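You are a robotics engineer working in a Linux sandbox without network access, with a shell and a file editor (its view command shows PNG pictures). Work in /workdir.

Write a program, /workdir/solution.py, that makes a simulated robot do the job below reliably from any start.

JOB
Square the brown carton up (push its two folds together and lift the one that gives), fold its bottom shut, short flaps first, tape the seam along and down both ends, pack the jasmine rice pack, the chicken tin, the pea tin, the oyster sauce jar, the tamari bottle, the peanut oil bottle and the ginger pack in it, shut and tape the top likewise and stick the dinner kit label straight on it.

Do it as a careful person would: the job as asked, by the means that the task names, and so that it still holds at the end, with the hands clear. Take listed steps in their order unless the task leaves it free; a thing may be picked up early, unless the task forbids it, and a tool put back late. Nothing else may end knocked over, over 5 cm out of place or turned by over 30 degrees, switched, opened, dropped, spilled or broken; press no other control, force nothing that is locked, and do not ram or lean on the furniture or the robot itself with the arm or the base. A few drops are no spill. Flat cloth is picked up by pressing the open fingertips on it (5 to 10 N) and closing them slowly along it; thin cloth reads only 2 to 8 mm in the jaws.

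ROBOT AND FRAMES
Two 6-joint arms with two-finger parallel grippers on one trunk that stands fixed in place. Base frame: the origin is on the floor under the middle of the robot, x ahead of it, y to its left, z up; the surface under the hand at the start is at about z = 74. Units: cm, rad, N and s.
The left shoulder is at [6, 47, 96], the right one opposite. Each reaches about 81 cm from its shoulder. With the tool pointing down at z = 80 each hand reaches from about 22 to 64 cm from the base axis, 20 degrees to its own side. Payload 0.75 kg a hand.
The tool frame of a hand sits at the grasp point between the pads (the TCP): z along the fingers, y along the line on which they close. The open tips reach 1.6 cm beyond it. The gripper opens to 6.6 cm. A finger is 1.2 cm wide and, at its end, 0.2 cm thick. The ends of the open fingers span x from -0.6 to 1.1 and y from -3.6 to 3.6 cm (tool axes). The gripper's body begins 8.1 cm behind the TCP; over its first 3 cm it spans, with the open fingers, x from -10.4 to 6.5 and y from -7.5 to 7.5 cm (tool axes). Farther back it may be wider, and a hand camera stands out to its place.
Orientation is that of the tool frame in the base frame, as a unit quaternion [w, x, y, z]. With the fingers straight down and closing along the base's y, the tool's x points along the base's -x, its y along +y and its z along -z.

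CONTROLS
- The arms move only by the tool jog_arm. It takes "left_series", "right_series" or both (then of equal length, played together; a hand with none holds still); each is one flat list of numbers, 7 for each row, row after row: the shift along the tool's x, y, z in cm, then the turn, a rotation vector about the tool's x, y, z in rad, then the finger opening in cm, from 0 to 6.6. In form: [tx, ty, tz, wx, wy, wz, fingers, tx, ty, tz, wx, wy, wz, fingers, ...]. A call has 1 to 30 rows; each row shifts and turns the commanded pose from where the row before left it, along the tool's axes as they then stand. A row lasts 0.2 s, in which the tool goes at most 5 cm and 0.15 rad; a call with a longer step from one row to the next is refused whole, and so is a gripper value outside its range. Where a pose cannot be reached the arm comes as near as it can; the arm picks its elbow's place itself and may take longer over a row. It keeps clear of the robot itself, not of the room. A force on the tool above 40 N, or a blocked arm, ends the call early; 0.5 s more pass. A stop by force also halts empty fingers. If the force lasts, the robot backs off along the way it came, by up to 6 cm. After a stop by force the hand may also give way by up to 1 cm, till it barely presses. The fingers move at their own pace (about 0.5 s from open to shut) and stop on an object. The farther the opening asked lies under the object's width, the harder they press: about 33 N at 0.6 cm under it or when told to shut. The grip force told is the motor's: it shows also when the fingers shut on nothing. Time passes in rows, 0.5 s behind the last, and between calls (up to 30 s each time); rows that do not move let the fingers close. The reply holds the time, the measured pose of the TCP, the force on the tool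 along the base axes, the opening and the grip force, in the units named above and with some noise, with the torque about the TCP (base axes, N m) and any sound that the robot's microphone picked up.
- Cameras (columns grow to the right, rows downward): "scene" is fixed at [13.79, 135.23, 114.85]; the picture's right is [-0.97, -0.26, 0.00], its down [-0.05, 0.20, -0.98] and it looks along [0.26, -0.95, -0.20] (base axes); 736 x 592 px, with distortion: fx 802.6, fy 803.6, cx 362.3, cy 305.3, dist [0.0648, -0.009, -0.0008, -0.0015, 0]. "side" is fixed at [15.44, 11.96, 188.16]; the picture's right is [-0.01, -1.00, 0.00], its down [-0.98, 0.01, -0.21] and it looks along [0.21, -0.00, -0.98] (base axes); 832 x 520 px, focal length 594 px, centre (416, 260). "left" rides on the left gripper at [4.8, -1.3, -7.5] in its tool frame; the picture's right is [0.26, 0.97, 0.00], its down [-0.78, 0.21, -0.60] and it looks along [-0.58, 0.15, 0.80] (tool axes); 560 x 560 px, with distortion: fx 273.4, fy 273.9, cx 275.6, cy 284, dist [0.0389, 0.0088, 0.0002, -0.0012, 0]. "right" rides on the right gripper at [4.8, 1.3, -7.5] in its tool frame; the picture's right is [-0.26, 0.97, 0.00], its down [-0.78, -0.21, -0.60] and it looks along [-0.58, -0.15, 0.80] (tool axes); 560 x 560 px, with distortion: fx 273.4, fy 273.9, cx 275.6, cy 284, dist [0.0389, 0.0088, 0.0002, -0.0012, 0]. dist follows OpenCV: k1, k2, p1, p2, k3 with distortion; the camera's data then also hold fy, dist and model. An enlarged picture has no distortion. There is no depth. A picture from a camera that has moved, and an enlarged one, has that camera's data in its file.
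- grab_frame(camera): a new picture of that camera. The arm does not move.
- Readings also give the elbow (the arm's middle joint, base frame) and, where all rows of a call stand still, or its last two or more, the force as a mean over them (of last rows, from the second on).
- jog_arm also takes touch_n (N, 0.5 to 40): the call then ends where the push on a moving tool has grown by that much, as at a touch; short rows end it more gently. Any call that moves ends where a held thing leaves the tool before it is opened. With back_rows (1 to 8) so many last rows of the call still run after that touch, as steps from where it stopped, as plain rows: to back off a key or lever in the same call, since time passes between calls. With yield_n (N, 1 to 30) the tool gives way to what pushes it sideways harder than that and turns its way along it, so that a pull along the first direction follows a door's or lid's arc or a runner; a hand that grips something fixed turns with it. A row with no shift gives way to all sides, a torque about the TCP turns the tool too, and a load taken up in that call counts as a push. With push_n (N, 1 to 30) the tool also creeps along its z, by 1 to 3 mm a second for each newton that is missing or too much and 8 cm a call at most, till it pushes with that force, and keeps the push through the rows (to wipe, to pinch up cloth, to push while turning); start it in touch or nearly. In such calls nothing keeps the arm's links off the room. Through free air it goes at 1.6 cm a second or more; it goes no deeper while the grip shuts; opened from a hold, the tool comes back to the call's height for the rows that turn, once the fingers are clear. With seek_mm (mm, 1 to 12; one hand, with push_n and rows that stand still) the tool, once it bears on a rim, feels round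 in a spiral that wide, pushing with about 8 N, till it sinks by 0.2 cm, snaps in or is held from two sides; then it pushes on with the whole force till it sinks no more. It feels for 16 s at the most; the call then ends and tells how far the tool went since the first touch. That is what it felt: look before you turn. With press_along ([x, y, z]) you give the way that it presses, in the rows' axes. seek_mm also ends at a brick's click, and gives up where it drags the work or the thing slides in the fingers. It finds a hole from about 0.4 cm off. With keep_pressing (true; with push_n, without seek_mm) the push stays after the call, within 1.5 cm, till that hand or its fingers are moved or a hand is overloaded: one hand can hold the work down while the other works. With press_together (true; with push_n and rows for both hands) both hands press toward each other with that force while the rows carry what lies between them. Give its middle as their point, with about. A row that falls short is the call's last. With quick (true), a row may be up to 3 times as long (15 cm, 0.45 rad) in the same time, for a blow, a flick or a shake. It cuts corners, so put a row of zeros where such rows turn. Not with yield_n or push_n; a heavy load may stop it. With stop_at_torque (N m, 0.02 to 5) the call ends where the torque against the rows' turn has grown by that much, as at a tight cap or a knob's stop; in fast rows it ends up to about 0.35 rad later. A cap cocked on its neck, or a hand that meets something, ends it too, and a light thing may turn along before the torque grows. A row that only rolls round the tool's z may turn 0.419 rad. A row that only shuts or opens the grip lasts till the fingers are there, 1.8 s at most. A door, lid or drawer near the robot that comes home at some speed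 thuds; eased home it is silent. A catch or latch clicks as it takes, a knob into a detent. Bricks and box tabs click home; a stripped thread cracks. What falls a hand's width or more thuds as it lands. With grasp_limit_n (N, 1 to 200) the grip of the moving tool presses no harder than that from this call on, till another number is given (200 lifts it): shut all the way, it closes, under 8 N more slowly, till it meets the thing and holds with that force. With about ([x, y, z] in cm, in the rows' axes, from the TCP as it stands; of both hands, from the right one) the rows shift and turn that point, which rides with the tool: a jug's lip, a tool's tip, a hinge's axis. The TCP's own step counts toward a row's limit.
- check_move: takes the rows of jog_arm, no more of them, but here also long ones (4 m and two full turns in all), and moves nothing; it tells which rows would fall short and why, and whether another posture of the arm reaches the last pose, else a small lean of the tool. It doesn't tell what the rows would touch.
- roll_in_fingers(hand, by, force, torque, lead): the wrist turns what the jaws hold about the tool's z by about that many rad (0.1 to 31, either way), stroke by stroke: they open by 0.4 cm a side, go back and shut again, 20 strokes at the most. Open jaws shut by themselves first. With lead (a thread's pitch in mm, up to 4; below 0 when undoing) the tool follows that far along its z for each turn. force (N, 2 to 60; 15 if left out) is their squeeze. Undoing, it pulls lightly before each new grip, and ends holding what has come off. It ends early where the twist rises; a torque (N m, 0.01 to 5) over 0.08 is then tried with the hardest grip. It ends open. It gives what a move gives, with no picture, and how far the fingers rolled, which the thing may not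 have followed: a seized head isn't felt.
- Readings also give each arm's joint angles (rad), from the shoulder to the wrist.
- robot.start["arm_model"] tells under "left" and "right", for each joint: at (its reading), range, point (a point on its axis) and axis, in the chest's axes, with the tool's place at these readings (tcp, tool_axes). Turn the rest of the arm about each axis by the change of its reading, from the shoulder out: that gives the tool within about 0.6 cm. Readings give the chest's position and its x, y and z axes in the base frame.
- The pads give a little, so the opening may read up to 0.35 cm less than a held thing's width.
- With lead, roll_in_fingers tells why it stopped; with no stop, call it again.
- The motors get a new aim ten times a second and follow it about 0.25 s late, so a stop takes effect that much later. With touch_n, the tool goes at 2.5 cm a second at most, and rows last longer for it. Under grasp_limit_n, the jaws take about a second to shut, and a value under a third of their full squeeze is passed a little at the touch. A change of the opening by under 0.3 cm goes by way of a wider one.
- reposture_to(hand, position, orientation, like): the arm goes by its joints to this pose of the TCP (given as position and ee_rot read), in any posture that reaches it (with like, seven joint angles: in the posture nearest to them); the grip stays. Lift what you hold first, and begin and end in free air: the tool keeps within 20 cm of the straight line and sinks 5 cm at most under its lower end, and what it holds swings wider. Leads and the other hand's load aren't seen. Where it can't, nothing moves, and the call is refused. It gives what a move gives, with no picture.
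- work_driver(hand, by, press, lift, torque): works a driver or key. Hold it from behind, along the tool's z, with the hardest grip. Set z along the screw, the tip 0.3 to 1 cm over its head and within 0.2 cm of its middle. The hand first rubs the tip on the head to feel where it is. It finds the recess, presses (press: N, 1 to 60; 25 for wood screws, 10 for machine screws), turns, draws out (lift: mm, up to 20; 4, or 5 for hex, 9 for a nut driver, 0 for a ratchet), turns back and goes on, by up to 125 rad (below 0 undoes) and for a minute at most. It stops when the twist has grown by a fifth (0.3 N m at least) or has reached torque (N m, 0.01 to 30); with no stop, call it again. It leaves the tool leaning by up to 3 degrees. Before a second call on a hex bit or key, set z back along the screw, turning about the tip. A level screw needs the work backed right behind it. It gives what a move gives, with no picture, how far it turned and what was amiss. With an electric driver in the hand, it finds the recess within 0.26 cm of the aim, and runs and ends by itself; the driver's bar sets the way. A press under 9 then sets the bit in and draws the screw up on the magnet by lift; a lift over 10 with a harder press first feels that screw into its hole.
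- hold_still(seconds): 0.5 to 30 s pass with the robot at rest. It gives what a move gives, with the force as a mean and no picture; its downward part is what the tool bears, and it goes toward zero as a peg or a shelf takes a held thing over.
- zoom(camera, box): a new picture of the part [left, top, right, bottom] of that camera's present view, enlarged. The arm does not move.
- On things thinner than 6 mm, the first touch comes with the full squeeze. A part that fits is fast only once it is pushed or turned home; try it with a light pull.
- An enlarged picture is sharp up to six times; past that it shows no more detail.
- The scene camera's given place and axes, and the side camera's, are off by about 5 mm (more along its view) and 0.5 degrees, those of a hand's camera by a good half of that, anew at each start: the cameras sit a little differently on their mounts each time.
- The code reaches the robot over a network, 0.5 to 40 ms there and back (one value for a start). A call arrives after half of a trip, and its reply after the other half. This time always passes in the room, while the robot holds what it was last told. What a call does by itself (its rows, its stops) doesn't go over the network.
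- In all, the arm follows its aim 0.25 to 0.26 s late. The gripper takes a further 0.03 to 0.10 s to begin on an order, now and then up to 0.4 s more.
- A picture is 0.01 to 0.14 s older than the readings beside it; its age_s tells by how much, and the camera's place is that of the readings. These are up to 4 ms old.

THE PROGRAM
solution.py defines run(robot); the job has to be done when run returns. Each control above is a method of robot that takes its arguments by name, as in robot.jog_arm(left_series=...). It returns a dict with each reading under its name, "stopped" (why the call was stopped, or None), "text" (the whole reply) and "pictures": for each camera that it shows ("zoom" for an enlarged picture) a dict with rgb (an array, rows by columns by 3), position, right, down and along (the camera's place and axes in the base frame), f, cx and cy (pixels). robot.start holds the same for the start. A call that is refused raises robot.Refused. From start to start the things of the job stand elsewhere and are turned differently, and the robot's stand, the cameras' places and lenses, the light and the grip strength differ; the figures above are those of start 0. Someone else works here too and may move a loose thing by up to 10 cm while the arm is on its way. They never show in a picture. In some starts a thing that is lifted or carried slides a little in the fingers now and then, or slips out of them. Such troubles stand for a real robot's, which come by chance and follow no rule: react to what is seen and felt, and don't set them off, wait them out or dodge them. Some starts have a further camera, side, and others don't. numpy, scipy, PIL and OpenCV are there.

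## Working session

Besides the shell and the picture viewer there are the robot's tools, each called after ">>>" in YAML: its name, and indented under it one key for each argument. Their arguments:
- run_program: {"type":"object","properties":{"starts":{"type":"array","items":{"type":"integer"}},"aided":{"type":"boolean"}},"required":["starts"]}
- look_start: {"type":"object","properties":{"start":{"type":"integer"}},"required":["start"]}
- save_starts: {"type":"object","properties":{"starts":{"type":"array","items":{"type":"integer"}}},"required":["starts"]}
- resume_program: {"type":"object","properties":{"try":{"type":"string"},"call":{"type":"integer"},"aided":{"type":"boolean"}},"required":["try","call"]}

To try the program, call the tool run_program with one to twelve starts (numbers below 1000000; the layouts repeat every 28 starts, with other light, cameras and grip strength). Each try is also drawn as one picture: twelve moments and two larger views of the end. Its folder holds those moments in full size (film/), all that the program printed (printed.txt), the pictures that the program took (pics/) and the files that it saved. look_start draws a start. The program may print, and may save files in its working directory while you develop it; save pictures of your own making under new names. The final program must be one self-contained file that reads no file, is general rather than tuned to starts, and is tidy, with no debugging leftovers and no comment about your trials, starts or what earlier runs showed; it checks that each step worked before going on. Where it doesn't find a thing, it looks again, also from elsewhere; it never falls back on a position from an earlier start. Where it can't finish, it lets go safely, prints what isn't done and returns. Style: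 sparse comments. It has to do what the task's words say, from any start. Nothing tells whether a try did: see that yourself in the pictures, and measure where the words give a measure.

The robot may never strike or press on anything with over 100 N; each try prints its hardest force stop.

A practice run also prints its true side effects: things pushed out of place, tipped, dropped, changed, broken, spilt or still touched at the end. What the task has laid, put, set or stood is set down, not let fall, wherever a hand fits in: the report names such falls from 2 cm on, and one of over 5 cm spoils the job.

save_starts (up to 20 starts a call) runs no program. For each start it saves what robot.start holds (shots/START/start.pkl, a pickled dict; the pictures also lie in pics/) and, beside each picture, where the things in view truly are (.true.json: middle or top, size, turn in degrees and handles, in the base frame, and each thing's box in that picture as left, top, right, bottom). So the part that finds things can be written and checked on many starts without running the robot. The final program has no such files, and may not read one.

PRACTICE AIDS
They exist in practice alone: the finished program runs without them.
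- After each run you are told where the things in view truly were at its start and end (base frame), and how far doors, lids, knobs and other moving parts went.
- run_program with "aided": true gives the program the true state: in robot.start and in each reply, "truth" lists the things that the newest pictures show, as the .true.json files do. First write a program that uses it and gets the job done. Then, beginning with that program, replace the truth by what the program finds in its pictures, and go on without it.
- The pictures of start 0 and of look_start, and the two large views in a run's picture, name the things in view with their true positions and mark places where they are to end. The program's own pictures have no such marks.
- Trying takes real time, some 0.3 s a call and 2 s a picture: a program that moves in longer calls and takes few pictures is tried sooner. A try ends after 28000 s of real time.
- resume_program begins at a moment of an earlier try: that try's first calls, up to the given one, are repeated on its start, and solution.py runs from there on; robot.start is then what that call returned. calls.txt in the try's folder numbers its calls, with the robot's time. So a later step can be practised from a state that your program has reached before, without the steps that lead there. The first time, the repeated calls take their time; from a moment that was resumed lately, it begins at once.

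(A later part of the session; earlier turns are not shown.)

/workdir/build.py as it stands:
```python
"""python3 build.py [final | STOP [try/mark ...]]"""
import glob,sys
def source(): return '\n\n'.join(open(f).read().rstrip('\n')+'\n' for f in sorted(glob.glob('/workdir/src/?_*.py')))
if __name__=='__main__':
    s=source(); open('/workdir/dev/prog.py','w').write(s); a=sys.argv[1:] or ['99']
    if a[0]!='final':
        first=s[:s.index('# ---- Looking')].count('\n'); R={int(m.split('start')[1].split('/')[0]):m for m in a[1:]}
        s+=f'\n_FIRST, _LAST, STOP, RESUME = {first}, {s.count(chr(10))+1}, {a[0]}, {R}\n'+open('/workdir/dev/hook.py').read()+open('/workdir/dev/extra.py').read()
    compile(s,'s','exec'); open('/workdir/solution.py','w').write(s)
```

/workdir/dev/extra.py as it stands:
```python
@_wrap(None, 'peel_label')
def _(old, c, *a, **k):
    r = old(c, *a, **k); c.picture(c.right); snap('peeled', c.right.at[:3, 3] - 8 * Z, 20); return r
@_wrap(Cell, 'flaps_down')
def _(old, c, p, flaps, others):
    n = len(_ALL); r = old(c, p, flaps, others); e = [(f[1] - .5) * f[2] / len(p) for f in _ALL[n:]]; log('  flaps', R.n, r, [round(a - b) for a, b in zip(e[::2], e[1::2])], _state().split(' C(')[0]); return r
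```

```bash
cd /workdir && cat src/f_groceries.py src/i_run.py src/h_tape.py
```

```text
# ---- Groceries ----

SLOTS = ((-7, -2.1, 0), (6.3, 3.1, 0), (7, -3.4, 0), (1.6, -0.6, 0), (-7.3, 3.8, 0), (-0.9, -5, 0), (-1.3, 4.6, 90))


def slot(cell, thing, carton):
    x, y, yaw = SLOTS[cell.groceries.index(thing)]
    return carton.frame @ spot(x, y, -5.1, yaw)


def holds(arm, thing, frame, obstacles, slack=2, rise=5):
    """For each tilt and width of grip, the room that it leaves round a thing and the best tool pose."""
    best = {}
    for tilt, azimuth in itertools.product(range(0, 90 if thing.fallen else 41, 8), range(0, 360, 10 if thing.round else 90)):
        T = frame @ turn(Z, azimuth) @ tip((0.8 * sin(tilt), 0, thing.height - thing.bite), lean(tilt, X), -X)
        width = thing.head[1 - azimuth // 90 % 2]
        spare = 59.7 - max(stretch(arm.side, shift(0, 0, z) @ T) for z in (0, rise))
        for q in postures(arm.side, T)[:1] if spare > 0 else []:
            gap = clearance(hand_parts(T, min(OPEN, width + slack)), obstacles + FURNITURE) + 0.5
            room = min(2, spare, gap, 10 * ease(q), 10 * q[4] - 2, 1.5 * (OPEN - width)) - tilt / 200 - abs(q[5]) / 20
            if room > best.get((tilt, width), [-1])[0]:
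                best[tilt, width] = room, T
    return best


def common(here, there):
    """The room, the width and the two tool poses of the best grip that suits two places."""
    options = [(min(here[key][0], there[key][0]), key[1], here[key][1], there[key][1]) for key in here if key in there]
    return max(options, key=lambda option: option[0], default=(-1, None, None, None))


def straddle(arm, thing, grasp):
    """Lowers the open fingers round a grocery, a little to one side if a finger comes down on it."""
    for aside in (0, 0.5, -1):
        thing.frame = pose(aside * arm.goal[:3, 1]) @ thing.frame
        arm.move(shift(0, 0, 2.4) @ thing.frame @ grasp, thing.frame @ grasp, speed=5)
        if arm.lag[2] < 0.7:
            return


def pick(cell, arm, thing, there):
    """Takes a grocery up in a grip that suits its destination; returns the tool pose for that."""
    for count in tries(5, f'the {thing.name} does not stay in its place'):
        room, width, T, end = common(holds(arm, thing, thing.frame, cell.loose(thing)), there)
        require(room > -0.3, f'the {thing.name} cannot be grasped')
        grasp, hover = inv(thing.frame) @ T, shift(0, 0, 2) @ T @ shift(0, 0, -7)
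        arm.grip = OPEN
        arm.reach(arm.within_reach(hover), shift(0, 0, 3) @ T, T)
        if cell.sight(thing, arm) < 1.5 + count / 4:
            arm.move(shift(0, 0, 5) @ thing.frame @ grasp, shift(0, 0, 3) @ thing.frame @ grasp, speed=12)
            if cell.sight(thing, arm) < 1 + count / 4:
                arm.grip = min(OPEN, width + 2)
                arm.correct()
                straddle(arm, thing, grasp)
                require(arm.clasp(width), f'the fingers missed the {thing.name}')
                arm.carry(thing, 1.2)
                end = end @ pose(arm.lag @ arm.goal[:3, :3] * (1, 0, 1))
                arm.slide(0, 0, 5, speed=10)
                return end


def place(arm, T, rise):
    """Sets a grocery down, a little to one side if it meets something on the way."""
    def lower(T):
        arm.move(shift(0, 0, rise - 2) @ T, speed=8)
        arm.correct()
        for z in np.linspace(rise - 2, 0.15, rise // 2)[1:]:
            arm.move(shift(0, 0, z) @ T, speed=7)
            if arm.lag[2] > 1.1:
                break
        return z + arm.lag[2] < 1.8

    arm.reach(shift(0, 0, rise) @ T, T)
    for count in tries(5, f'the {arm.held.name} cannot be set down'):
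        aside = bool(count) * heading(bearing(T[:3, 0]) + (0, 0, 180, 90, 270)[count])
        if lower(pose(aside) @ T):
            break
        arm.move(shift(0, 0, rise) @ T, speed=10)
    arm.carry()
    arm.fingers(arm.gap + 0.9)
    arm.slide(0, 0, rise, speed=10)


def slot_holds(cell, thing, carton):
    earlier = cell.groceries[:cell.groceries.index(thing)]
    inside = [part for other in earlier for part in other.shape(slot(cell, other, carton))]
    options = holds(cell.left, thing, slot(cell, thing, carton), carton.parts() + inside, 0.7, 13)
    most = common(options, options)[0]
    return {key: (room + max(0, 1.1 - most), T) for key, (room, T) in options.items() if room > min(0.5, most - 0.35)}


def free_spots(cell, thing, avoid, rest):
    """Places on the table for a grocery, from the left edge inward."""
    others, rated, foot = cell.loose(thing, cell.carton), [], thing.parts()[0]
    radius = thing.height / 2 if rest[2, 2] < 0.5 else foot.half[0] if foot.curved else 0.9 * norm(foot.half[:2])
    for x, y in itertools.product(np.arange(cell.front + 4.5, 62, 1.5), np.arange(min(cell.edge - 4, 54), -15, -1.5)):
        body = [drum(shift(x, y, TABLE), radius, 0, thing.height, None)]
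        gap = clearance(body, others)
        if gap > 1.3 and clearance(body, avoid) > 0:
            rated.append((2 * min(gap, 2.5) + y / 3 - x / 12, x, y))
    return [shift(x, y, TABLE) for _, x, y in sorted(rated, reverse=True)]


def set_aside(cell, arm, thing, avoid, onward=None, rest=np.eye(4)):
    """Puts a grocery on a free spot from which the left hand can take it on; False if there is none."""
    obstacles = cell.loose(thing)
    here = holds(arm, thing, thing.frame, obstacles)
    spots = free_spots(cell, thing, avoid, rest)
    for need in (0.8, 0):
        for ground in spots if common(here, here)[0] > need else []:
            outward = bearing(ground[:3, 3] - SHOULDER['left'])
            for frame in [ground @ turn(Z, outward + yaw) @ rest for yaw in ((0,) if thing.round else (0, 45, 90, -45))]:
                there = holds(arm, thing, frame, obstacles)
                later = there if arm is cell.left else holds(cell.left, thing, frame, obstacles)
                if min(common(here, there)[0], common(later, onward or later)[0]) > need:
                    cell.other(arm).park()
                    place(arm, pick(cell, arm, thing, there), 5)
                    return True
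    return False


def make_handy(cell, thing, carton, avoid):
    """Moves a grocery that is in the way or cannot be packed from where it stands; False while that is still so."""
    onward = slot_holds(cell, thing, carton)
    if clearance(thing.parts(), avoid) > 0 and common(holds(cell.left, thing, thing.frame, cell.loose(thing)), onward)[0] > 0.45:
        return True
    return set_aside(cell, cell.left, thing, avoid, onward)


def hand_over(cell, thing):
    here = holds(cell.left, thing, thing.frame, [])
    return common(here, here)[0] <= 0 and set_aside(cell, cell.right, thing, cell.carton.parts())


def stand_again(cell, thing):
    """Stands a fallen grocery up, if need be after laying it where that can be done."""
    for _ in range(3):
        if thing.fallen:
            moves = itertools.product((np.eye(4), *thing.sides), cell.arms)
            require(any(set_aside(cell, arm, thing, cell.carton.parts(), None, rest) for rest, arm in moves), f'the {thing.name} lies out of reach')


def pack(cell, thing):
    cell.right.park()
    cell.measure(cell.left, 1, 8)
    if not make_handy(cell, thing, cell.carton, cell.carton.parts()):
        hand_over(cell, thing)
        raise Trouble(f'the {thing.name} stands out of reach')
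    place(cell.left, pick(cell, cell.left, thing, slot_holds(cell, thing, cell.carton)), 13)
# ---- The job ----

def steps(cell):
    yield 'find everything', survey
    yield 'make room', lambda cell: make_room(cell, workroom(cell))
    yield 'open the carton', open_up
    yield 'stand it up', stand_up
    yield 'square it', square
    yield 'fold the bottom', shut_bottom
    yield 'tape the bottom', tape
    yield 'make room for packing', lambda cell: make_room(cell, packing_room(cell))
    yield 'turn the carton over', turn_over
    yield 'spread the top flaps', spread_flaps
    for thing in cell.groceries:
        yield f'pack the {thing.name}', lambda cell, thing=thing: pack(cell, thing)
    yield 'fold the top', shut_top
    yield 'tape the top', tape
    yield 'stick the label on', label


def let_go(cell):
    """Puts back what the hands hold and takes them clear."""
    for arm in cell.arms[::-1]:
        if arm.held is cell.gun:
            arm.slide(0, 0, 8, speed=8)
            return_gun(cell)
        elif arm.held in cell.groceries:
            arm.move(arm.within_reach(shift(0, 0, max(0, 97 - arm.goal[2, 3])) @ arm.goal), speed=10)
            place(arm, arm.source, 5)
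        elif clearance(arm.parts(arm.q), cell.loose()) < 2:
            arm.carry()
            arm.fingers(arm.gap + 1)
            arm.move(arm.within_reach(shift(0, 0, 4) @ arm.goal @ shift(0, 0, -5)), speed=8)
        arm.park()


def gather(cell):
    """Finds what has slipped out of the fingers and stands up what has fallen over."""
    for thing in cell.things:
        if thing.lost:
            cell.unseen = [UNSEEN]
            cell.find(thing, cell.arms)
            cell.unseen = []
    for thing in cell.groceries:
        stand_again(cell, thing)


def attempt(cell, step):
    for remaining in range(4, -1, -1):
        try:
            gather(cell)
            return step(cell)
        except (Trouble, cell.robot.Refused) as trouble:
            print(trouble)
            require('crash' not in cell.heard, 'something fell and broke')
            if not remaining or step in (stand_up, square, shut_bottom, tape, turn_over, spread_flaps, shut_top, label):
                raise
            let_go(cell)


def run(robot):
    cell = Cell(robot)
    pending = list(steps(cell))
    try:
        while pending:
            attempt(cell, pending[0][1])
            pending.pop(0)
    except (Trouble, robot.Refused) as trouble:
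        print(f'Stopped because {trouble}. Not done:', ', '.join(name for name, _ in pending))
        with contextlib.suppress(Trouble, robot.Refused):
            let_go(cell)
# ---- Tape and label ----

GUN_GRASP = pose((-3.3, -1.7, 2.7), aim(-Z, X))
ROLLER = shift(14.1, -5, 2.9)
PRESSES = ((6, 0), (7.5, 0.6), (8, -0.7))


def approach(cell, arm, thing, way):
    """Brings a hand to the head of a way that depends on a thing's frame, and sees that the thing is still there."""
    for _ in tries(4, f'the {thing.name} does not stay in its place'):
        arm.grip = OPEN
        arm.reach(*way(thing.frame))
        if cell.sight(thing, arm) < 2:
            arm.reach(*way(thing.frame))
            return way(thing.frame)


def gun_way(frame):
    """The way down to the gun's handle, and up by way of the gun's edge, where its weight cannot twist it."""
    edge = frame @ shift(14.1, -6.25, 0.3)
    yaw = min(0, bearing(edge[:3, 3] - SHOULDER['right']) - bearing(frame[:3, 0]) - 25)
    way = [frame @ shift(x, -z / 6, z) @ GUN_GRASP @ turn(X, 11 + z / 2) for x, z in ((3, 20), (-1.2, 5), (-1.2, 0), (0, 0))]
    way += [edge @ shift(0, 0, 30 * max(0, t - 0.75)) @ turn(Z, yaw * t * t) @ turn(X, 90 * t) @ shift(0, 1.25, 0)
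            @ turn(Z, -40 * t * t) @ shift(-14.1, 5, -0.3) @ GUN_GRASP for t in np.linspace(0.125, 1, 8)]
    return way + [shift(0, 0, 17) @ way[-1]]


def gauge_gun(cell, fresh=False):
    """Measures where the roller is over the seam, as the left hand sees it; a gun freshly taken may have slid."""
    def gun(values):
        return arm.at @ nudge(values[:6]) @ arm.hold

    def rated(slid):
        values, support, _ = fit([picture], lambda v: cell.carton.parts() + tape_shape(gun(v)), slid * np.eye(12)[0],
                                 spread + (0.5, 0.5, 0.5, 2, 2, 2), (24, 12, 6, 3, 1.5), lambda _, v: place @ nudge(v[6:]))
        return support + likeness([picture], tape_shape(np.eye(4)), [gun(values)], 1500)[0] - abs(slid) / 40, values

    arm, picture = cell.right, cell.picture(cell.left)
    picture.hiding, place = [], picture.place
    spread = (0.7, 0.7, 0.7, 3, 5, 4) if fresh else (0.5, 0.3, 0.4, 2, 5, 1.5)
    rating, values = max(map(rated, (-3, -1.5, 0, 1.5, 3) if fresh else [0]), key=lambda result: result[0])
    if rating > 0.8:
        arm.hold = nudge(values[:6]) @ arm.hold
    arm.point, arm.width = (arm.hold @ ROLLER)[:3, 3], arm.gap


def take_gun(cell):
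    arm, gun = cell.right, cell.gun
    for _ in tries(3, 'the fingers miss the tape gun'):
        before, way = gun.frame, approach(cell, arm, gun, gun_way)
        if cell.gun_rest is None or apart(before, gun.frame)[0] > 4:
            cell.gun_rest = gun.frame
        arm.grip = 4.5
        arm.move(*way[1:3], speed=12)
        arm.correct()
        arm.grip = 3.2
        arm.move(way[3], speed=3)
        if arm.clasp(2.2):
            break
        arm.fingers(4.5)
        arm.move(*way[2::-1], speed=8)
    gun.frame = arm.goal @ inv(GUN_GRASP)
    arm.carry(gun, 2)
    arm.move(*way[4:-1], speed=8)
    arm.weight = 3.2
    arm.move(way[-1])


def return_gun(cell):
    arm = cell.right
    way = gun_way(cell.gun_rest)[::-1]
    if arm.room([arm.goal, *way], arm.q) <= 0:
        arm.reach(*way)
    arm.move(*way[:2], speed=15)
    arm.weight = 2
    arm.move(*way[2:-4], speed=8)
    arm.carry()
    cell.gun.frame = cell.gun_rest
    arm.grip = 4.5
    arm.move(way[-3], speed=2)
    arm.move(*way[-2:])


def find_gun(cell):
    """Looks for the gun if it has slipped out of the fingers; True if it then lies off its place."""
    if not cell.gun.lost:
        return False
    cell.right.slide(0, 0, 6, speed=8)
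    cell.find(cell.gun, [cell.right])
    return np.dot(apart(cell.gun.frame, cell.gun_rest), (1, 8)) > 4


def retrieve_gun(cell):
    """Brings a gun that has slipped back to its place, if it can be reached."""
    for _ in range(3):
        if find_gun(cell) and cell.right.entry(gun_way(cell.gun.frame))[0] > 0:
            with contextlib.suppress(Slip):
                take_gun(cell)
                return_gun(cell)


class Stroke:
    """Guides the gun's roller by steps of (x, z, angle, aside) in the frame of the carton's top."""

    def __init__(self, cell):
        self.cell, self.arm, self.top = cell, cell.right, cell.carton.top

    def hand(self, x, z, angle, aside=0):
        roller = pose((x, aside - np.interp(x, (7, 12), (0.1, 0.4)), z), np.column_stack([-Z, X, -Y]))
        return self.top @ roller @ turn(Z, angle) @ inv(self.arm.hold @ ROLLER)

    def swing(self, *steps, speed=8):
        self.arm.move(*[self.hand(*step) for step in steps], speed=speed)
        self.arm.correct()

    def roll(self, push, *steps):
        """Rolls under a push, with the hand turned on as far as the gun pries it open; returns how often the tape was heard."""
        arm, push = self.arm, self.top[:3, :3] @ push
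        if not arm.push.any():
            self.cell.heard = ''
        for share, step in ([] if arm.push.any() else [(0.4, steps[0]), (0.75, steps[0])]) + [(1, step) for step in steps]:
            T, pried = self.hand(*step), np.interp(arm.gap - arm.width, (0.02, 0.06, 0.2, 0.6), (0, 4, 8.5, 20))
            arm.move(T @ turn(Z, pried * np.sign(arm.moment(T, push) @ T[:3, 2])), speed=4, push=share * push)
            arm.correct(0.6)
        return self.cell.heard.split('snap')[-1].count('rip')

    def up_far_wall(self):
        def free(angle):
            T = self.hand(14, -3.5, angle)
            leaflet = Part(shift(cell.front + 44, cell.edge, TABLE) @ turn(Y, 28), (0, -72, 0), (20, 0, 40))
            parts = hand_parts(T, self.arm.gap) + gun_shape(T @ self.arm.hold)
            return stretch('right', T) < 50 and clearance(parts, cell.feeder.parts() + FURNITURE + [leaflet]) > 1

        cell = self.cell
        self.swing((9, 4, 0), speed=15)
        gauge_gun(cell, fresh=True)
        angle = next(filter(free, range(-62, -32, 3)), -32)
        for force, aside in PRESSES:
            self.swing((9, 4, 0))
            gauge_gun(cell)
            self.swing((14.5, 3.5, angle), (14.5, -2.8, angle, aside))
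            stuck = self.roll(-force * X, *[(12.4, z, angle, aside) for z in (-3.2, -2.3, -1.4, -0.4)]) > 1
            self.swing((14.5, 0, angle), (14.5, 3.5, angle), speed=5)
            if stuck:
                return

    def onto_top(self):
        """Sets the roller on the far end of the seam; False if it keeps sliding off the edge."""
        for x in (9.8, 8.5, 7):
            self.swing((9.5, 4, 0))
            gauge_gun(self.cell)
            self.swing((x, 2.4, 4))
            self.roll(-7.5 * Z, (x, 1.3, 4))
            if apply(inv(self.top) @ self.arm.at, self.arm.point)[2] > -0.5:
                return True
            self.swing((13, 3, 0))
        return False

    def down_near_wall(self):
        def step(x, z, aside):
            return x, z, next((a for a in range(72, 54, -2) if self.hand(x, z, a)[2, 3] > 93.5), 54), aside

        self.swing((-10.5, 3, 6), (-14.5, 2.5, 25), speed=5)
        for force, aside in PRESSES:
            self.swing(step(-14.5, -1.2, aside))
            if self.roll(force * X, *[step(-12.4, z, aside) for z in (-1.2, -2.3, -3.4, -4.5)]):
                break
        self.swing((-14, -4.5, 50), (-16, -4.5, 30), (-17, -4.5, 15), (-18, 5, 15), speed=6)


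def run_gun(cell, mending):
    """Rolls the tape up the far wall, along the seam and down the near wall, while the left hand steadies the carton."""
    stroke, left = Stroke(cell), cell.left
    for _ in tries(3, 'the tape does not stick'):
        find_gun(cell)
        with contextlib.suppress(Slip):
            take_gun(cell)
            stroke.up_far_wall()
            if stroke.onto_top() and (stroke.roll(-7.5 * Z, *[(x, 1.3, 4) for x in (7, 3, -1)]) > 1 or mending):
                break
            stroke.swing((9, 6, 0))
            return_gun(cell)
    left.move(shift(0, 0, 3) @ left.goal, shift(-1, 14, 6) @ left.goal)
    steady = stroke.top @ tip((4, 5.5, 0.4), lean(45, 0.5 * X - Y), Y - 0.5 * X)
    stroke.roll(-7.5 * Z, (-5, 1.3, 6))
    left.reach(shift(2, 5, 3) @ steady, steady)
    left.move(shift(0, 0, 3) @ steady, steady, speed=7)
    left.move(steady, push=-10 * Z)
    with contextlib.suppress(Slip):
        stroke.roll(-7.5 * Z, (-8, 1.3, 6), (-10, 1.3, 6))
        stroke.down_near_wall()
        stroke.swing((-13, 6, 8, -4), (9, 6, 0, -4), speed=15)
        return_gun(cell)
    left.move(shift(0, 0, 3) @ left.goal, shift(0, 10, 6) @ left.goal)
    left.park()
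    retrieve_gun(cell)


def tape_shares(cell):
    """How much of the seam and of each end shows tape, which is deeper in colour than the card or else glares."""
    cell.measure(cell.right, 2, 1)
    top, shares = cell.carton.top, []
    strips = [[(x, 0, 0.3) for x in range(-10, 11)]] + [[(11.4 * s, 0, -z) for z in np.arange(0.8, 5, 0.5)] for s in (1, -1)]
    for strip, arm, facing in zip(strips, (cell.right, cell.right, cell.left), (Z, top[:3, 0], -top[:3, 0])):
        lines = apply(top, [np.array(strip) + y * Y for y in (-1.2, 1.2, -4.5, 4.5)])
        picture = cell.look(arm, np.vstack(lines), (24, 32), facing=facing)
        pixels = picture.project(lines)
        _, depth, light = np.moveaxis(picture.hsv(picture.pick(cv2.blur(picture.rgb, (3, 3)), pixels)), -1, 0)
        covered = (depth[:2].max(0) > depth[2:].mean(0) + 0.07) | (light[:2].max(0) > 1.12 * light[2:].max(0))
        seen = picture.pick(picture.clear, pixels).all(0)
        shares.append(covered[seen].sum() / max(1, seen.sum()))
    return shares


def tape(cell):
    for mending in range(3):
        if mending:
            cell.right.park()
            straddle_seam(cell)
            cell.measure(cell.right, 3, 1)
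        run_gun(cell, mending)
        seam, *ends = tape_shares(cell)
        if seam > 0.8 and min(ends) > 0.6:
            return
    require(seam > 0.6, 'the seam is not taped')
    print('Not done: the tape does not reach well down both ends.')


PEELING = ((-9.7, 16.5), (-8, 11), (-7.5, 7.5), (-2.6, 7.4), (-2.6, 9.9), (-3.1, 9.4), (-3.4, 9), (-5, 12.5), (-11, 21.5), (-12, 26.5))
LAYING = ((-5, 15), (-2, 8.5), (-1.7, 6.5), (-3.2, 4), (-3.8, 1.5), (-3.9, 0.6), (-3.6, 1), (-8, 1), (-11, 5))


def label_way(frame, steps, tilt, skew, side):
    return [frame @ tip((x, 0, z), lean(tilt, X) + skew * Y, side * Y) for x, z in steps]


def peel_label(cell, middle):
    """Takes the label off its feeder by the free end; returns the way to lay it round a middle."""
    def freedom(grip):
        ways = label_way(feeder.frame, PEELING, 50, *grip), label_way(middle, LAYING, 55, *grip)
        bends = [q[4] for way in ways for T in way for q in postures(arm.side, T)[:1]]
        return min(0.17, *bends, *[arm.entry(way)[0] for way in ways])

    def on_feeder():
        return fit([cell.picture(arm)], lambda v: feeder_shape(feeder.frame @ spot(*v))[:2], [0] * 4, (1, 1, 0.7, 5), (12, 5, 2, 1.2))

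    arm, feeder = cell.right, cell.feeder
    grip = max(itertools.product((0, 0.25), (-1, 1)), key=freedom)
    for _ in tries(3, 'the label does not come off its feeder'):
        way = approach(cell, arm, feeder, lambda frame: label_way(frame, PEELING, 50, *grip))
        arm.move(way[1])
        way = label_way(feeder.frame @ spot(*on_feeder()[0]), PEELING, 50, *grip)
        for T, gap in zip(way[2:], (4.4, 4.4, 4.4, 2, 0)):
            arm.grip = gap
            arm.move(T, speed=4)
            arm.correct(0.6)
        arm.move(*way[7:9], speed=5)
        if on_feeder()[1] < 0.5:
            arm.move(way[9])
            return label_way(middle, LAYING, 55, *grip)


def label(cell):
    def pressing(x, z):
        return middle @ tip((x, 0, z), lean(40, 0.3 * X - Y), -X)

    def press(x):
        left.move(pressing(x, 2), pressing(x, 0.5), speed=8)
        left.move(pressing(x, 0), speed=2, push=-6 * Z)

    left, right = cell.arms
    middle = cell.carton.top @ shift(0, -4, 0.1)
    left.park()
    way = peel_label(cell, middle)
    right.reach(*way)
    right.move(way[1])
    right.correct()
    right.move(*way[2:5], speed=4)
    left.grip = 0
    left.reach(shift(0, 4, 0) @ pressing(3, 7), pressing(3, 0))
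    press(3)
    right.move(way[5], speed=3)
    right.grip = 1.2
    right.move(way[6], speed=2)
    right.move(*way[7:], speed=3)
    right.park()
    left.move(pressing(3, 2), speed=6)
    for x in (0, -2.5, -5, 5):
        press(x)
        left.move(pressing(x, 2), speed=6)
    picture = cell.look(left, apply(middle, [(x, y, 0) for x in (-7, 7) for y in (-5, 5)]), (24, 30))
    frame, support = max((refine([picture], label_shape, middle @ shift(x, 0, 0), (24, 12, 5, 2)) for x in (-3, 0, 3)), key=lambda r: r[1])
    left.park()
    require(support > 0.3 and apart(frame, middle)[1] < 0.17, 'the label does not lie straight on the carton')
```

```bash
cd /workdir && cat src/g_carton.py
```

```text
# ---- The carton ----

INVERTED, UPRIGHT = TABLE + 13.6, TABLE + 5.8
SPREAD = -69


def on_flap(carton, k, angle, point, along, camera):
    """The tool pose with the tips at a point of a flap; the directions are the carton's."""
    R = carton.frame[:3, :3]
    return tip(apply(carton.flap(k, angle), point), R @ along, R @ camera)


def on_bed(start, end, share, s, height=0):
    """A fingertip on the flat carton, a share of its way from one spot to another."""
    point = apply(blend(start, end, share), (np.clip(40 - (start + end)[0, 3] / 2, -4, 2), 14.5 * s - 7.5, 1 - 0.2 * s + height))
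    outward = (point - SHOULDER[SIDES[s < 0]]) * (1, 1, 0)
    return tip(point, lean(np.clip(2 * norm(outward) - 102, 10, 40), outward), -outward)


def on_fold(bed, s, angle, press=0.0, lift=0.0):
    """An edge of the closed tips pressing into the left or right fold of a lying carton that is open by an angle."""
    late = np.interp(angle, (50, 90), (0, 1))
    bed = bed @ shift(0, -4 * late, 0)
    if s > 0:
        return bed @ tip((0, 11 - press, 0.22 + 0.3 * late + lift), lean(34 + 10 * late, -Y), -X) @ shift(0, 0.2, 0)
    point = (0, press - 11 - 16 * cos(angle), 0.43 + 16 * sin(angle) + lift)
    return bed @ tip(point, lean(23 + late * np.interp(bed[1, 3], (6, 17), (-15, 7)), Y), Y) @ shift(-0.55, 0, 0)


def opening_way(bed, s, ajar=0):
    return [on_fold(bed, s, ajar, -1.2, 4)] + [on_fold(bed @ shift(0, 1.2, 0), s, angle) for angle in (ajar, 90)]


def pinch(carton, k, off=0.0):
    return carton.flap(k, carton.upper[k]) @ tip((off, -2 if k == FAR else -2.8, 6.05), lean(45, Y), Y if k == FAR else -Y)


def sheared(cell, corner):
    """The inverted carton on the spot where its corners are bent."""
    far = spot(48, np.clip(0.4 * cell.bed[1, 3] - 5, -7, 0.5) + (90 - corner) / 9, INVERTED + 0.5, 0)
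    return Carton(far @ inv(Carton(np.eye(4), corner).wall(FAR)), corner)


def clamp(frame, s, grip, slope, gap):
    """Open tips against a long wall, toward the upper flaps' side by a slope."""
    camera, twist = grip
    point = shift(0, s * (8.35 + gap + 0.55 * abs(sin(slope))), -3)
    return frame @ point @ turn(Y, twist) @ tip(0, vec(0, -s * cos(slope), -sin(slope)), camera * Z)


def choose_sites(cell):
    def room(bed):
        return min(2, clearance(Carton.lying(*bed[:2, 3], 0).parts() + hand_parts(on_fold(bed, -1, 0, -2), 0), tools))

    tools = cell.gun.parts() + cell.feeder.parts()
    cell.bed = max((spot(46, y, TABLE, 0) for y in range(-8, 19)), key=room)
    x = np.clip(cell.front + 7, 37, 38)
    cell.bottom_site, cell.top_site = spot(x, -1, INVERTED, -36), spot(x, -1, UPRIGHT, -34)


def workroom(cell):
    """What the carton and the left hand will sweep until the bottom is shut."""
    beds = [blend(cell.carton.bed, cell.bed, t) for t in np.linspace(0, 1, 5)]
    frames = [blend(sheared(cell, 90).frame, cell.bottom_site, t) for t in (0.5, 1)]
    parts = [Part(bed, (-15, -28.5, 0), (15, 12.5, 9)) for bed in beds] + [Part(T, (-13, -10, -14), (13, 10, 0)) for T in frames]
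    parts += [part for corner in range(40, 141, 20) for part in sheared(cell, corner).parts()]
    hands = [on_bed(cell.carton.bed, cell.bed, share, 1) for share in np.linspace(0, 1, 5)]
    hands += [on_fold(cell.bed, 1, angle, press) for angle, press in ((0, -1.7), (90, -1.2))]
    return parts + [part for T in hands for part in hand_parts(T, 0)]


def packing_room(cell):
    hands = [clamp(cell.top_site @ turn(Y, 180), 1, (camera, 0), -42, gap) for camera in (-1, 1) for gap in (-1, 4)]
    parts = [Part(cell.top_site, (-x, -y, -6), (x, y, 6)) for x, y in ((20, 9), (12, 17))]
    return parts + [part for T in hands for part in hand_parts(T, 0)]


def make_room(cell, needed):
    """Clears what is needed now, and as far as it can leaves the groceries ready for packing."""
    def stow(thing):
        return clearance(thing.parts(), needed) < -0.5 and set_aside(cell, cell.left, thing, needed)

    needed, later = ([Part(part.frame, -part.half - 1, part.half + 1, None, part.curved) for part in parts]
                     for parts in (needed, packing_room(cell)))
    carton, waiting = Carton(cell.top_site, 90, [SPREAD] * 4, 90), cell.groceries
    for _ in range(12):
        left = [thing for thing in waiting if not make_handy(cell, thing, carton, needed + later)]
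        if len(left) == len(waiting) and not any(stow(thing) or hand_over(cell, thing) for thing in left):
            break
        waiting = left
    require(all(clearance(thing.parts(), needed) > -1.5 for thing in waiting), 'there is no room for the carton')


def slide_to_bed(cell):
    for count in tries(5, 'the flat carton does not slide'):
        cell.measure(cell.right, 0.5)
        ends = cell.carton.bed, cell.bed
        if np.dot(apart(*ends), (1, 20)) < 2 + 0.4 * count and cell.right.entry(opening_way(ends[0], -1))[0] > 0.05:
            return
        for arm in cell.arms:
            arm.grip = 0
            arm.reach(on_bed(*ends, 0, arm.sign, 3), on_bed(*ends, 1, arm.sign))
        cell.both(lambda s: [on_bed(*ends, 0, s)], 4, lambda s: -3 * Z)
        cell.both(lambda s: [on_bed(*ends, share, s) for share in np.linspace(0, 1, 6)], 7, lambda s: -4 * Z)
        cell.both(lambda s: [on_bed(*ends, 1, s, 5)], 10)
        cell.carton.become(Carton.lying(*cell.bed[:2, 3], 0))
        cell.left.park()


def open_up(cell):
    """Pushes the two folds together and lifts the one that gives."""
    def squeeze(force, *angles):
        diagonal = unit((0, 22 + 16 * cos(angles[-1]), -16 * sin(angles[-1])))
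        cell.both(lambda s: [on_fold(beds[s], s, max(a, ajar)) for a in angles], 4, lambda s: force * (diagonal if s < 0 else -Y))

    ajar = cell.carton.corner - 3 if cell.carton.corner > 7 else 0
    if not ajar:
        slide_to_bed(cell)
    bed = cell.carton.bed @ shift(0, 1.2, 0)
    for arm in cell.arms:
        arm.grip = 0
        arm.reach(*opening_way(cell.carton.bed, arm.sign, ajar))
    cell.both(lambda s: [on_fold(cell.carton.bed, s, ajar, -1.2)], 4, lambda s: (-1.5 if s > 0 or ajar else -3.5) * Z)
    beds = {arm.sign: pose(arm.lag * (1, arm.sign > 0, 1)) @ bed for arm in cell.arms}
    *before, against = (on_fold(beds[-1], -1, max(1.1, ajar), press) for press in (-2.2, -1.5, 0))
    cell.right.move(*before, speed=3)
    cell.right.correct(0.7)
    cell.right.move(against, speed=3)
    for force, *angles in ((8, 0.4), (20, 8), (20, 16), (8, 25, 35), (6, 50))[3 * (ajar > 8):]:
        squeeze(force, *angles)
    if (cell.left.lag - cell.right.lag) @ bed[:3, 1] < 2.3:
        squeeze(4, 65, 80, 90)
        cell.right.move(*[on_fold(bed, -1, 90, press, lift) for press, lift in ((-3, 0), (-11, 2), (-19, 6))])
        cell.carton.become(Carton.lying(*apply(bed, -4 * Y)[:2], bearing(bed[:3, 0]), 30))
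    else:
        squeeze(8, 35, 20, 2)
        cell.right.move(on_fold(bed, -1, 2, -2), on_fold(bed, -1, 2, -2, 8), speed=6)
    cell.left.move(on_fold(beds[1], 1, 50, -0.5, 0.3), speed=4)
    cell.left.slide(0, 0, 12)
    cell.left.park()
    cell.measure(cell.right, 8)
    require(cell.carton.corner > 23, 'the carton did not open')


def take_flap(cell, arm, way, *later):
    """Pinches a flap; a function gives the poses and openings on the way there, from the carton as last measured."""
    for _ in tries(3, 'the fingers miss the flap'):
        poses, gaps = zip(*way())
        arm.grip = gaps[0]
        arm.reach(*poses, *later)
        for T, gap in zip(poses[1:], gaps[1:]):
            arm.grip = gap
            arm.move(T, speed=6)
        if arm.clasp(0.3):
            return
        arm.fingers(2.5)
        arm.move(*poses[::-1], speed=8)
        cell.measure(arm, 8)


def stand_up(cell):
    """Takes the carton by a short bottom flap and stands it on its top flaps."""
    def way():
        T = pinch(carton, FAR)
        return [(shift(0, 0, 5) @ T @ shift(-2, 0, -6.3), 4.5), (T @ shift(-2, 0, -6.3), 4.5), (T, 4.5)]

    carton, arm, end = cell.carton, cell.right, sheared(cell, 46)
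    take_flap(cell, arm, way, shift(0, 0, 14) @ pinch(carton, FAR))
    arm.carry(carton)
    arm.slide(0, 0, 14)
    arm.reach(shift(0, 0, 5) @ pinch(end, FAR), pinch(end, FAR), pinch(Carton(cell.bottom_site), FAR))
    arm.move(pinch(end, FAR), speed=6)
    arm.carry()
    carton.become(end)
    cell.measure(cell.left, 8)


def square(cell):
    """Bends the corners past square, so that they stay square, and carries the carton to where it is closed."""
    def bring(*cartons, speed=12, lift=1.3):
        cell.both(lambda s: [shift(0, 0, lift) @ pinch(carton, 1 + s) for carton in cartons], speed)

    def way():
        return [(pinch(cell.carton, NEAR, off) @ shift(0, 0, -back), gap)
                for off, back, gap in ((0.5, 7, 3.4), (0.5, 1.2, 3.4), (0, 1.2, 1.4), (0, 0, 1.4))]

    arm, site, corner = cell.left, cell.bottom_site, 90
    take_flap(cell, arm, way, *[pinch(sheared(cell, a), NEAR) for a in (46, 90, 150)], pinch(Carton(site), NEAR))
    bring(*[sheared(cell, a) for a in np.linspace(cell.carton.corner, 152, 14)])
    cell.wait(2)
    bring(*[sheared(cell, a) for a in np.linspace(152, 90, 9)])
    bring(*[Carton(blend(sheared(cell, 90).frame, shift(0, 0, 0.5) @ site, t)) for t in np.linspace(0, 1, 6)], speed=8)
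    for _ in tries(4, 'the carton does not stay square'):
        cell.carton.become(Carton(site))
        bring(Carton(site, corner), speed=4, lift=0)
        arm.fingers(4.5)
        arm.back(7)
        cell.measure(arm, 5)
        if abs(cell.carton.corner - 90) < 3.6:
            return
        corner += 90 - cell.carton.corner
        take_flap(cell, arm, way)


def fold_short_flap(cell, arm):
    """Bends a short flap far into the carton, so that it stays level."""
    def pushing(*steps):
        return [crease @ tip((-inward, 3 + drift * (z < 5), z), lean(tilt, Y), -Y) for inward, z, tilt in steps]

    crease = cell.carton.flap(1 + arm.sign, 0)
    for drift in (0, 1, -1):
        way = pushing((-2, 10, 40), (-2, 6.5, 35), (1, 6.5, 35), (4, 4, 30), (4.5, 0, 25), (3.5, -3.3, 20), (1.85 + 0.35 * arm.sign, -4, 20))
        arm.grip = 0
        arm.reach(*way)
        arm.move(*way, speed=7)
        jammed = arm.lag[2] > 2.5
        cell.wait(0.5 if jammed else 10)
        arm.move(*pushing((4, -2, 20), (5, 4, 30), (5, 10, 40))[int(jammed):], speed=10)
        if not jammed:
            break
    cell.carton.upper[1 + arm.sign] = 88


def straddle_seam(cell):
    way = [cell.carton.top @ tip((-6, y, z), lean(40, X), -X) for y, z in ((2.5, 9.5), (2, 6), (1, 3), (0, 0.3))]
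    cell.left.grip = OPEN
    cell.left.reach(*way)
    cell.left.move(*way, speed=8)
    cell.left.move(way[-1], push=-9 * Z)


def hold_seam(cell):
    """The left hand leaves its long flap and comes down on both, which frees the right hand; False if one gets away."""
    arm = cell.left
    arm.move(shift(0, 0, 3) @ arm.goal, shift(1, 5, 10) @ arm.goal)
    cell.carton.upper[:] = 90, 50, 90, 90
    straddle_seam(cell)
    cell.carton.upper[:] = 90
    cell.right.move(shift(0, 0, 3) @ cell.right.goal, shift(-2, -10, 8) @ cell.right.goal)
    if cell.flaps_down(cell.measure(cell.right, 3, 1), (LEFT, RIGHT), (SPREAD, 30, 50)):
        return True
    arm.slide(0, 0, 12, speed=8)
    cell.carton.upper[1::2] = 30
    return False


def shut_bottom(cell):
    def folding(s, angle, off=0.5, x=-2.5):
        return on_flap(carton, 2 - s, angle, (off, -s * x, 6 - angle / 90), lean(46 - angle / 15, -s * Y), -Y)

    def steadying():
        T = on_flap(carton, LEFT, carton.upper[LEFT], (0, 5, 6.4), lean(20, X), X)
        return [(T @ shift(0, 0, -4), 4.5), (T, 4.5)]

    carton, left, right = cell.carton, cell.left, cell.right
    fold_short_flap(cell, left)
    for count in tries(3, 'a short flap stands up again'):
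        take_flap(cell, left, steadying)
        if not count:
            right.fingers(4)
            right.back(6)
        fold_short_flap(cell, right)
        left.fingers(4)
        left.back(4)
        left.park()
        if cell.flaps_down(cell.measure(right, 2, 10), (FAR, NEAR), (10, 35, 55)) and carton.upper[FAR] > 83 - 4 * count:
            break
        right.park()
    for _ in tries(3, 'the long flaps do not stay down'):
        for arm in cell.arms:
            arm.grip = OPEN
            arm.reach(shift(0, 0, 1) @ folding(arm.sign, 0, 4), folding(arm.sign, 0), folding(arm.sign, 91))
        cell.both(lambda s: [folding(s, 0, 2.5)])
        cell.both(lambda s: [folding(s, angle) for angle in range(0, 86 + 7 * s, 13)], 6)
        left.move(left.goal, push=-4 * Z)
        right.move(folding(-1, 78, x=5), folding(-1, 91, x=5), speed=6)
        if hold_seam(cell):
            return


def turn_over(cell):
    def way(s, grip, direction):
        begin = [shift(0, 0, z) @ clamp(start, s, grip, slope, gap) for z, slope, gap in ((6, 42, 4), (0, 42, 2), (0, 42, -1), (9, 35, -1))]
        end = [shift(0, 0, z) @ clamp(cell.top_site @ turn(Y, 180), s, grip, -slope, gap)
               for z, slope, gap in ((11, 35, -1), (3, 41, -0.8), (0.3, 42, -0.4), (0.3, 42, 2.5), (8, 42, 5))]
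        return begin + [clamp(spot(41, -1, 97, -5) @ turn(Y, direction * a), s, grip, 0, -1) for a in range(0, 181, 20)] + end

    def best(arm, direction):
        ways = [way(arm.sign, (camera, twist), direction) for twist in (0, -8, 8, -16, 16, 24) for camera in (1, -1)]
        return max(((min(0.15, arm.entry(w)[0]), w) for w in ways), key=lambda r: r[0])

    def follow(first, last, speed):
        cell.move({arm: plan[arm][1][first:last] for arm in cell.arms}, speed)

    start = cell.carton.frame
    plan = max(({arm: best(arm, direction) for arm in cell.arms} for direction in (1, -1)), key=lambda p: min(r[0] for r in p.values()))
    for arm in cell.arms:
        arm.grip = OPEN
        arm.reach(*plan[arm][1])
    for leg in ((1, 2, 18), (2, 3, 4), (3, 4, 8), (4, 15, 18)):
        follow(*leg)
    with contextlib.suppress(Trouble):
        follow(15, 17, 6)
    follow(17, 18, 5)
    follow(18, 19, 18)
    cell.carton.become(Carton(cell.top_site, 180 - cell.carton.corner, lower=90))
    cell.right.park()
    cell.measure(cell.left)


def spread_flaps(cell):
    """Bends the top flaps outward, out of the hand's way."""
    def long(s, angle, off):
        return on_flap(carton, 2 - s, angle, (off, 0, 6), lean(20 + angle / 20, 0.6 * X - s * Y), -X)

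    def short(s, angle, off):
        return on_flap(carton, 1 + s, angle, (off, 0, 6), lean(20, 0.3 * X - s * Y), -X)

    carton = cell.carton
    for arm in cell.arms:
        arm.grip = 0
        arm.reach(shift(0, 0, 5) @ long(arm.sign, 0, -2), long(arm.sign, -120, 0), short(arm.sign, -120, 0))
    for inside in (long, short):
        cell.both(lambda s: [inside(s, 0, -2)] + [inside(s, -a, -0.6) for a in range(0, 121, 15)], 8)
        cell.wait(8)
        cell.both(lambda s: [inside(s, -a, -1.5) for a in (90, 60, 30, 0)], 10)
    carton.upper[:] = SPREAD


def shut_top(cell):
    def short(s, angle, off, r, side=0):
        toward = -s * Y + s * X * np.interp(angle, (0, 50, 75), (0.45, 0.3, 0))
        return on_flap(carton, 1 + s, angle, (off, side, r), lean(np.interp(angle, (-50, 25), (42, 32)), toward), toward)

    def wedge(x, z):
        return carton.top @ tip((x, 4, z), lean(35, -Y), -Y)

    def fold_short():
        """Lifts and folds both short flaps; the open left hand then keeps them down, a finger on each."""
        lift = ((-70, 2.6, 9.5), (-70, 2.7, 7.4), (-50, 2.6, 6.3), (-25, 1.5, 5.8), (0, 0.7, 6), (25, 0.6, 6), (50, 0.5, 6), (75, 0.3, 6), (92, 0.2, 6))
        for arm in cell.arms:
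            arm.grip = 0
            arm.reach(shift(0, 0, 3) @ short(arm.sign, *lift[0]), *[short(arm.sign, *step) for step in lift])
        cell.both(lambda s: [short(s, *step) for step in lift], 8)
        left.move(wedge(-8, 8))
        left.fingers(OPEN)
        cell.move({left: [wedge(*xz) for xz in ((-7.5, 6.5), (-4, 5.5), (-1.5, 2.5), (-0.8, 1.2), (0, 0.3), (0, -1.6))],
                   right: [short(-1, 100, 0.2, 5.5, -4)]}, 6)
        right.move(short(-1, 90, 6, 6, -6), short(-1, 90, 9, 6, -16))
        carton.upper[::2] = 95

    def fold_long(arm):
        toward = arm.sign * (0.25 * X - Y)
        way = [on_flap(carton, 2 - arm.sign, angle, (off, 3, r), lean(tilt, toward), toward) for angle, off, r, tilt in (
            (-70, 2.4, 10, 55), (-70, 2.2, 7.1, 55), (-50, 1.6, 6.2, 55), (-25, 0.8, 6, 50), (0, 0.5, 6, 45), (25, 0.5, 6, 40),
            (50, 0.5, 6, 40), (75, 0.3, 5.5, 40), (90, -0.4, 5, 40))]
        arm.grip = 0
        arm.reach(shift(0, 0, 6) @ way[0], *way)
        arm.move(*way, speed=8)
        carton.upper[2 - arm.sign] = 90

    carton, left, right = cell.carton, cell.left, cell.right
    cell.measure(left, 1, 8)
    for _ in tries(3, 'the short flaps do not stay down'):
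        fold_short()
        if cell.flaps_down(cell.measure(right, 1, 4), (FAR, NEAR), (SPREAD, -40, 0, 30)):
            break
        left.move(wedge(0, 11))
        carton.upper[::2] = 0
    for _ in tries(3, 'the long flaps do not stay down'):
        fold_long(right)
        left.slide(0, 0, 8.6)
        fold_long(left)
        if hold_seam(cell):
            return
        left.park()
```

```bash
cd /workdir && python3 build.py final && wc solution.py && awk '{ if (length($0)>140) c++ } END {print c}' solution.py && grep -n "truth\|open(" solution.py; python3 -c "import solution; print('ok')"; cp solution.py sol_v1.py
```

```text
 2043 11961 91978 solution.py
5
ok
```

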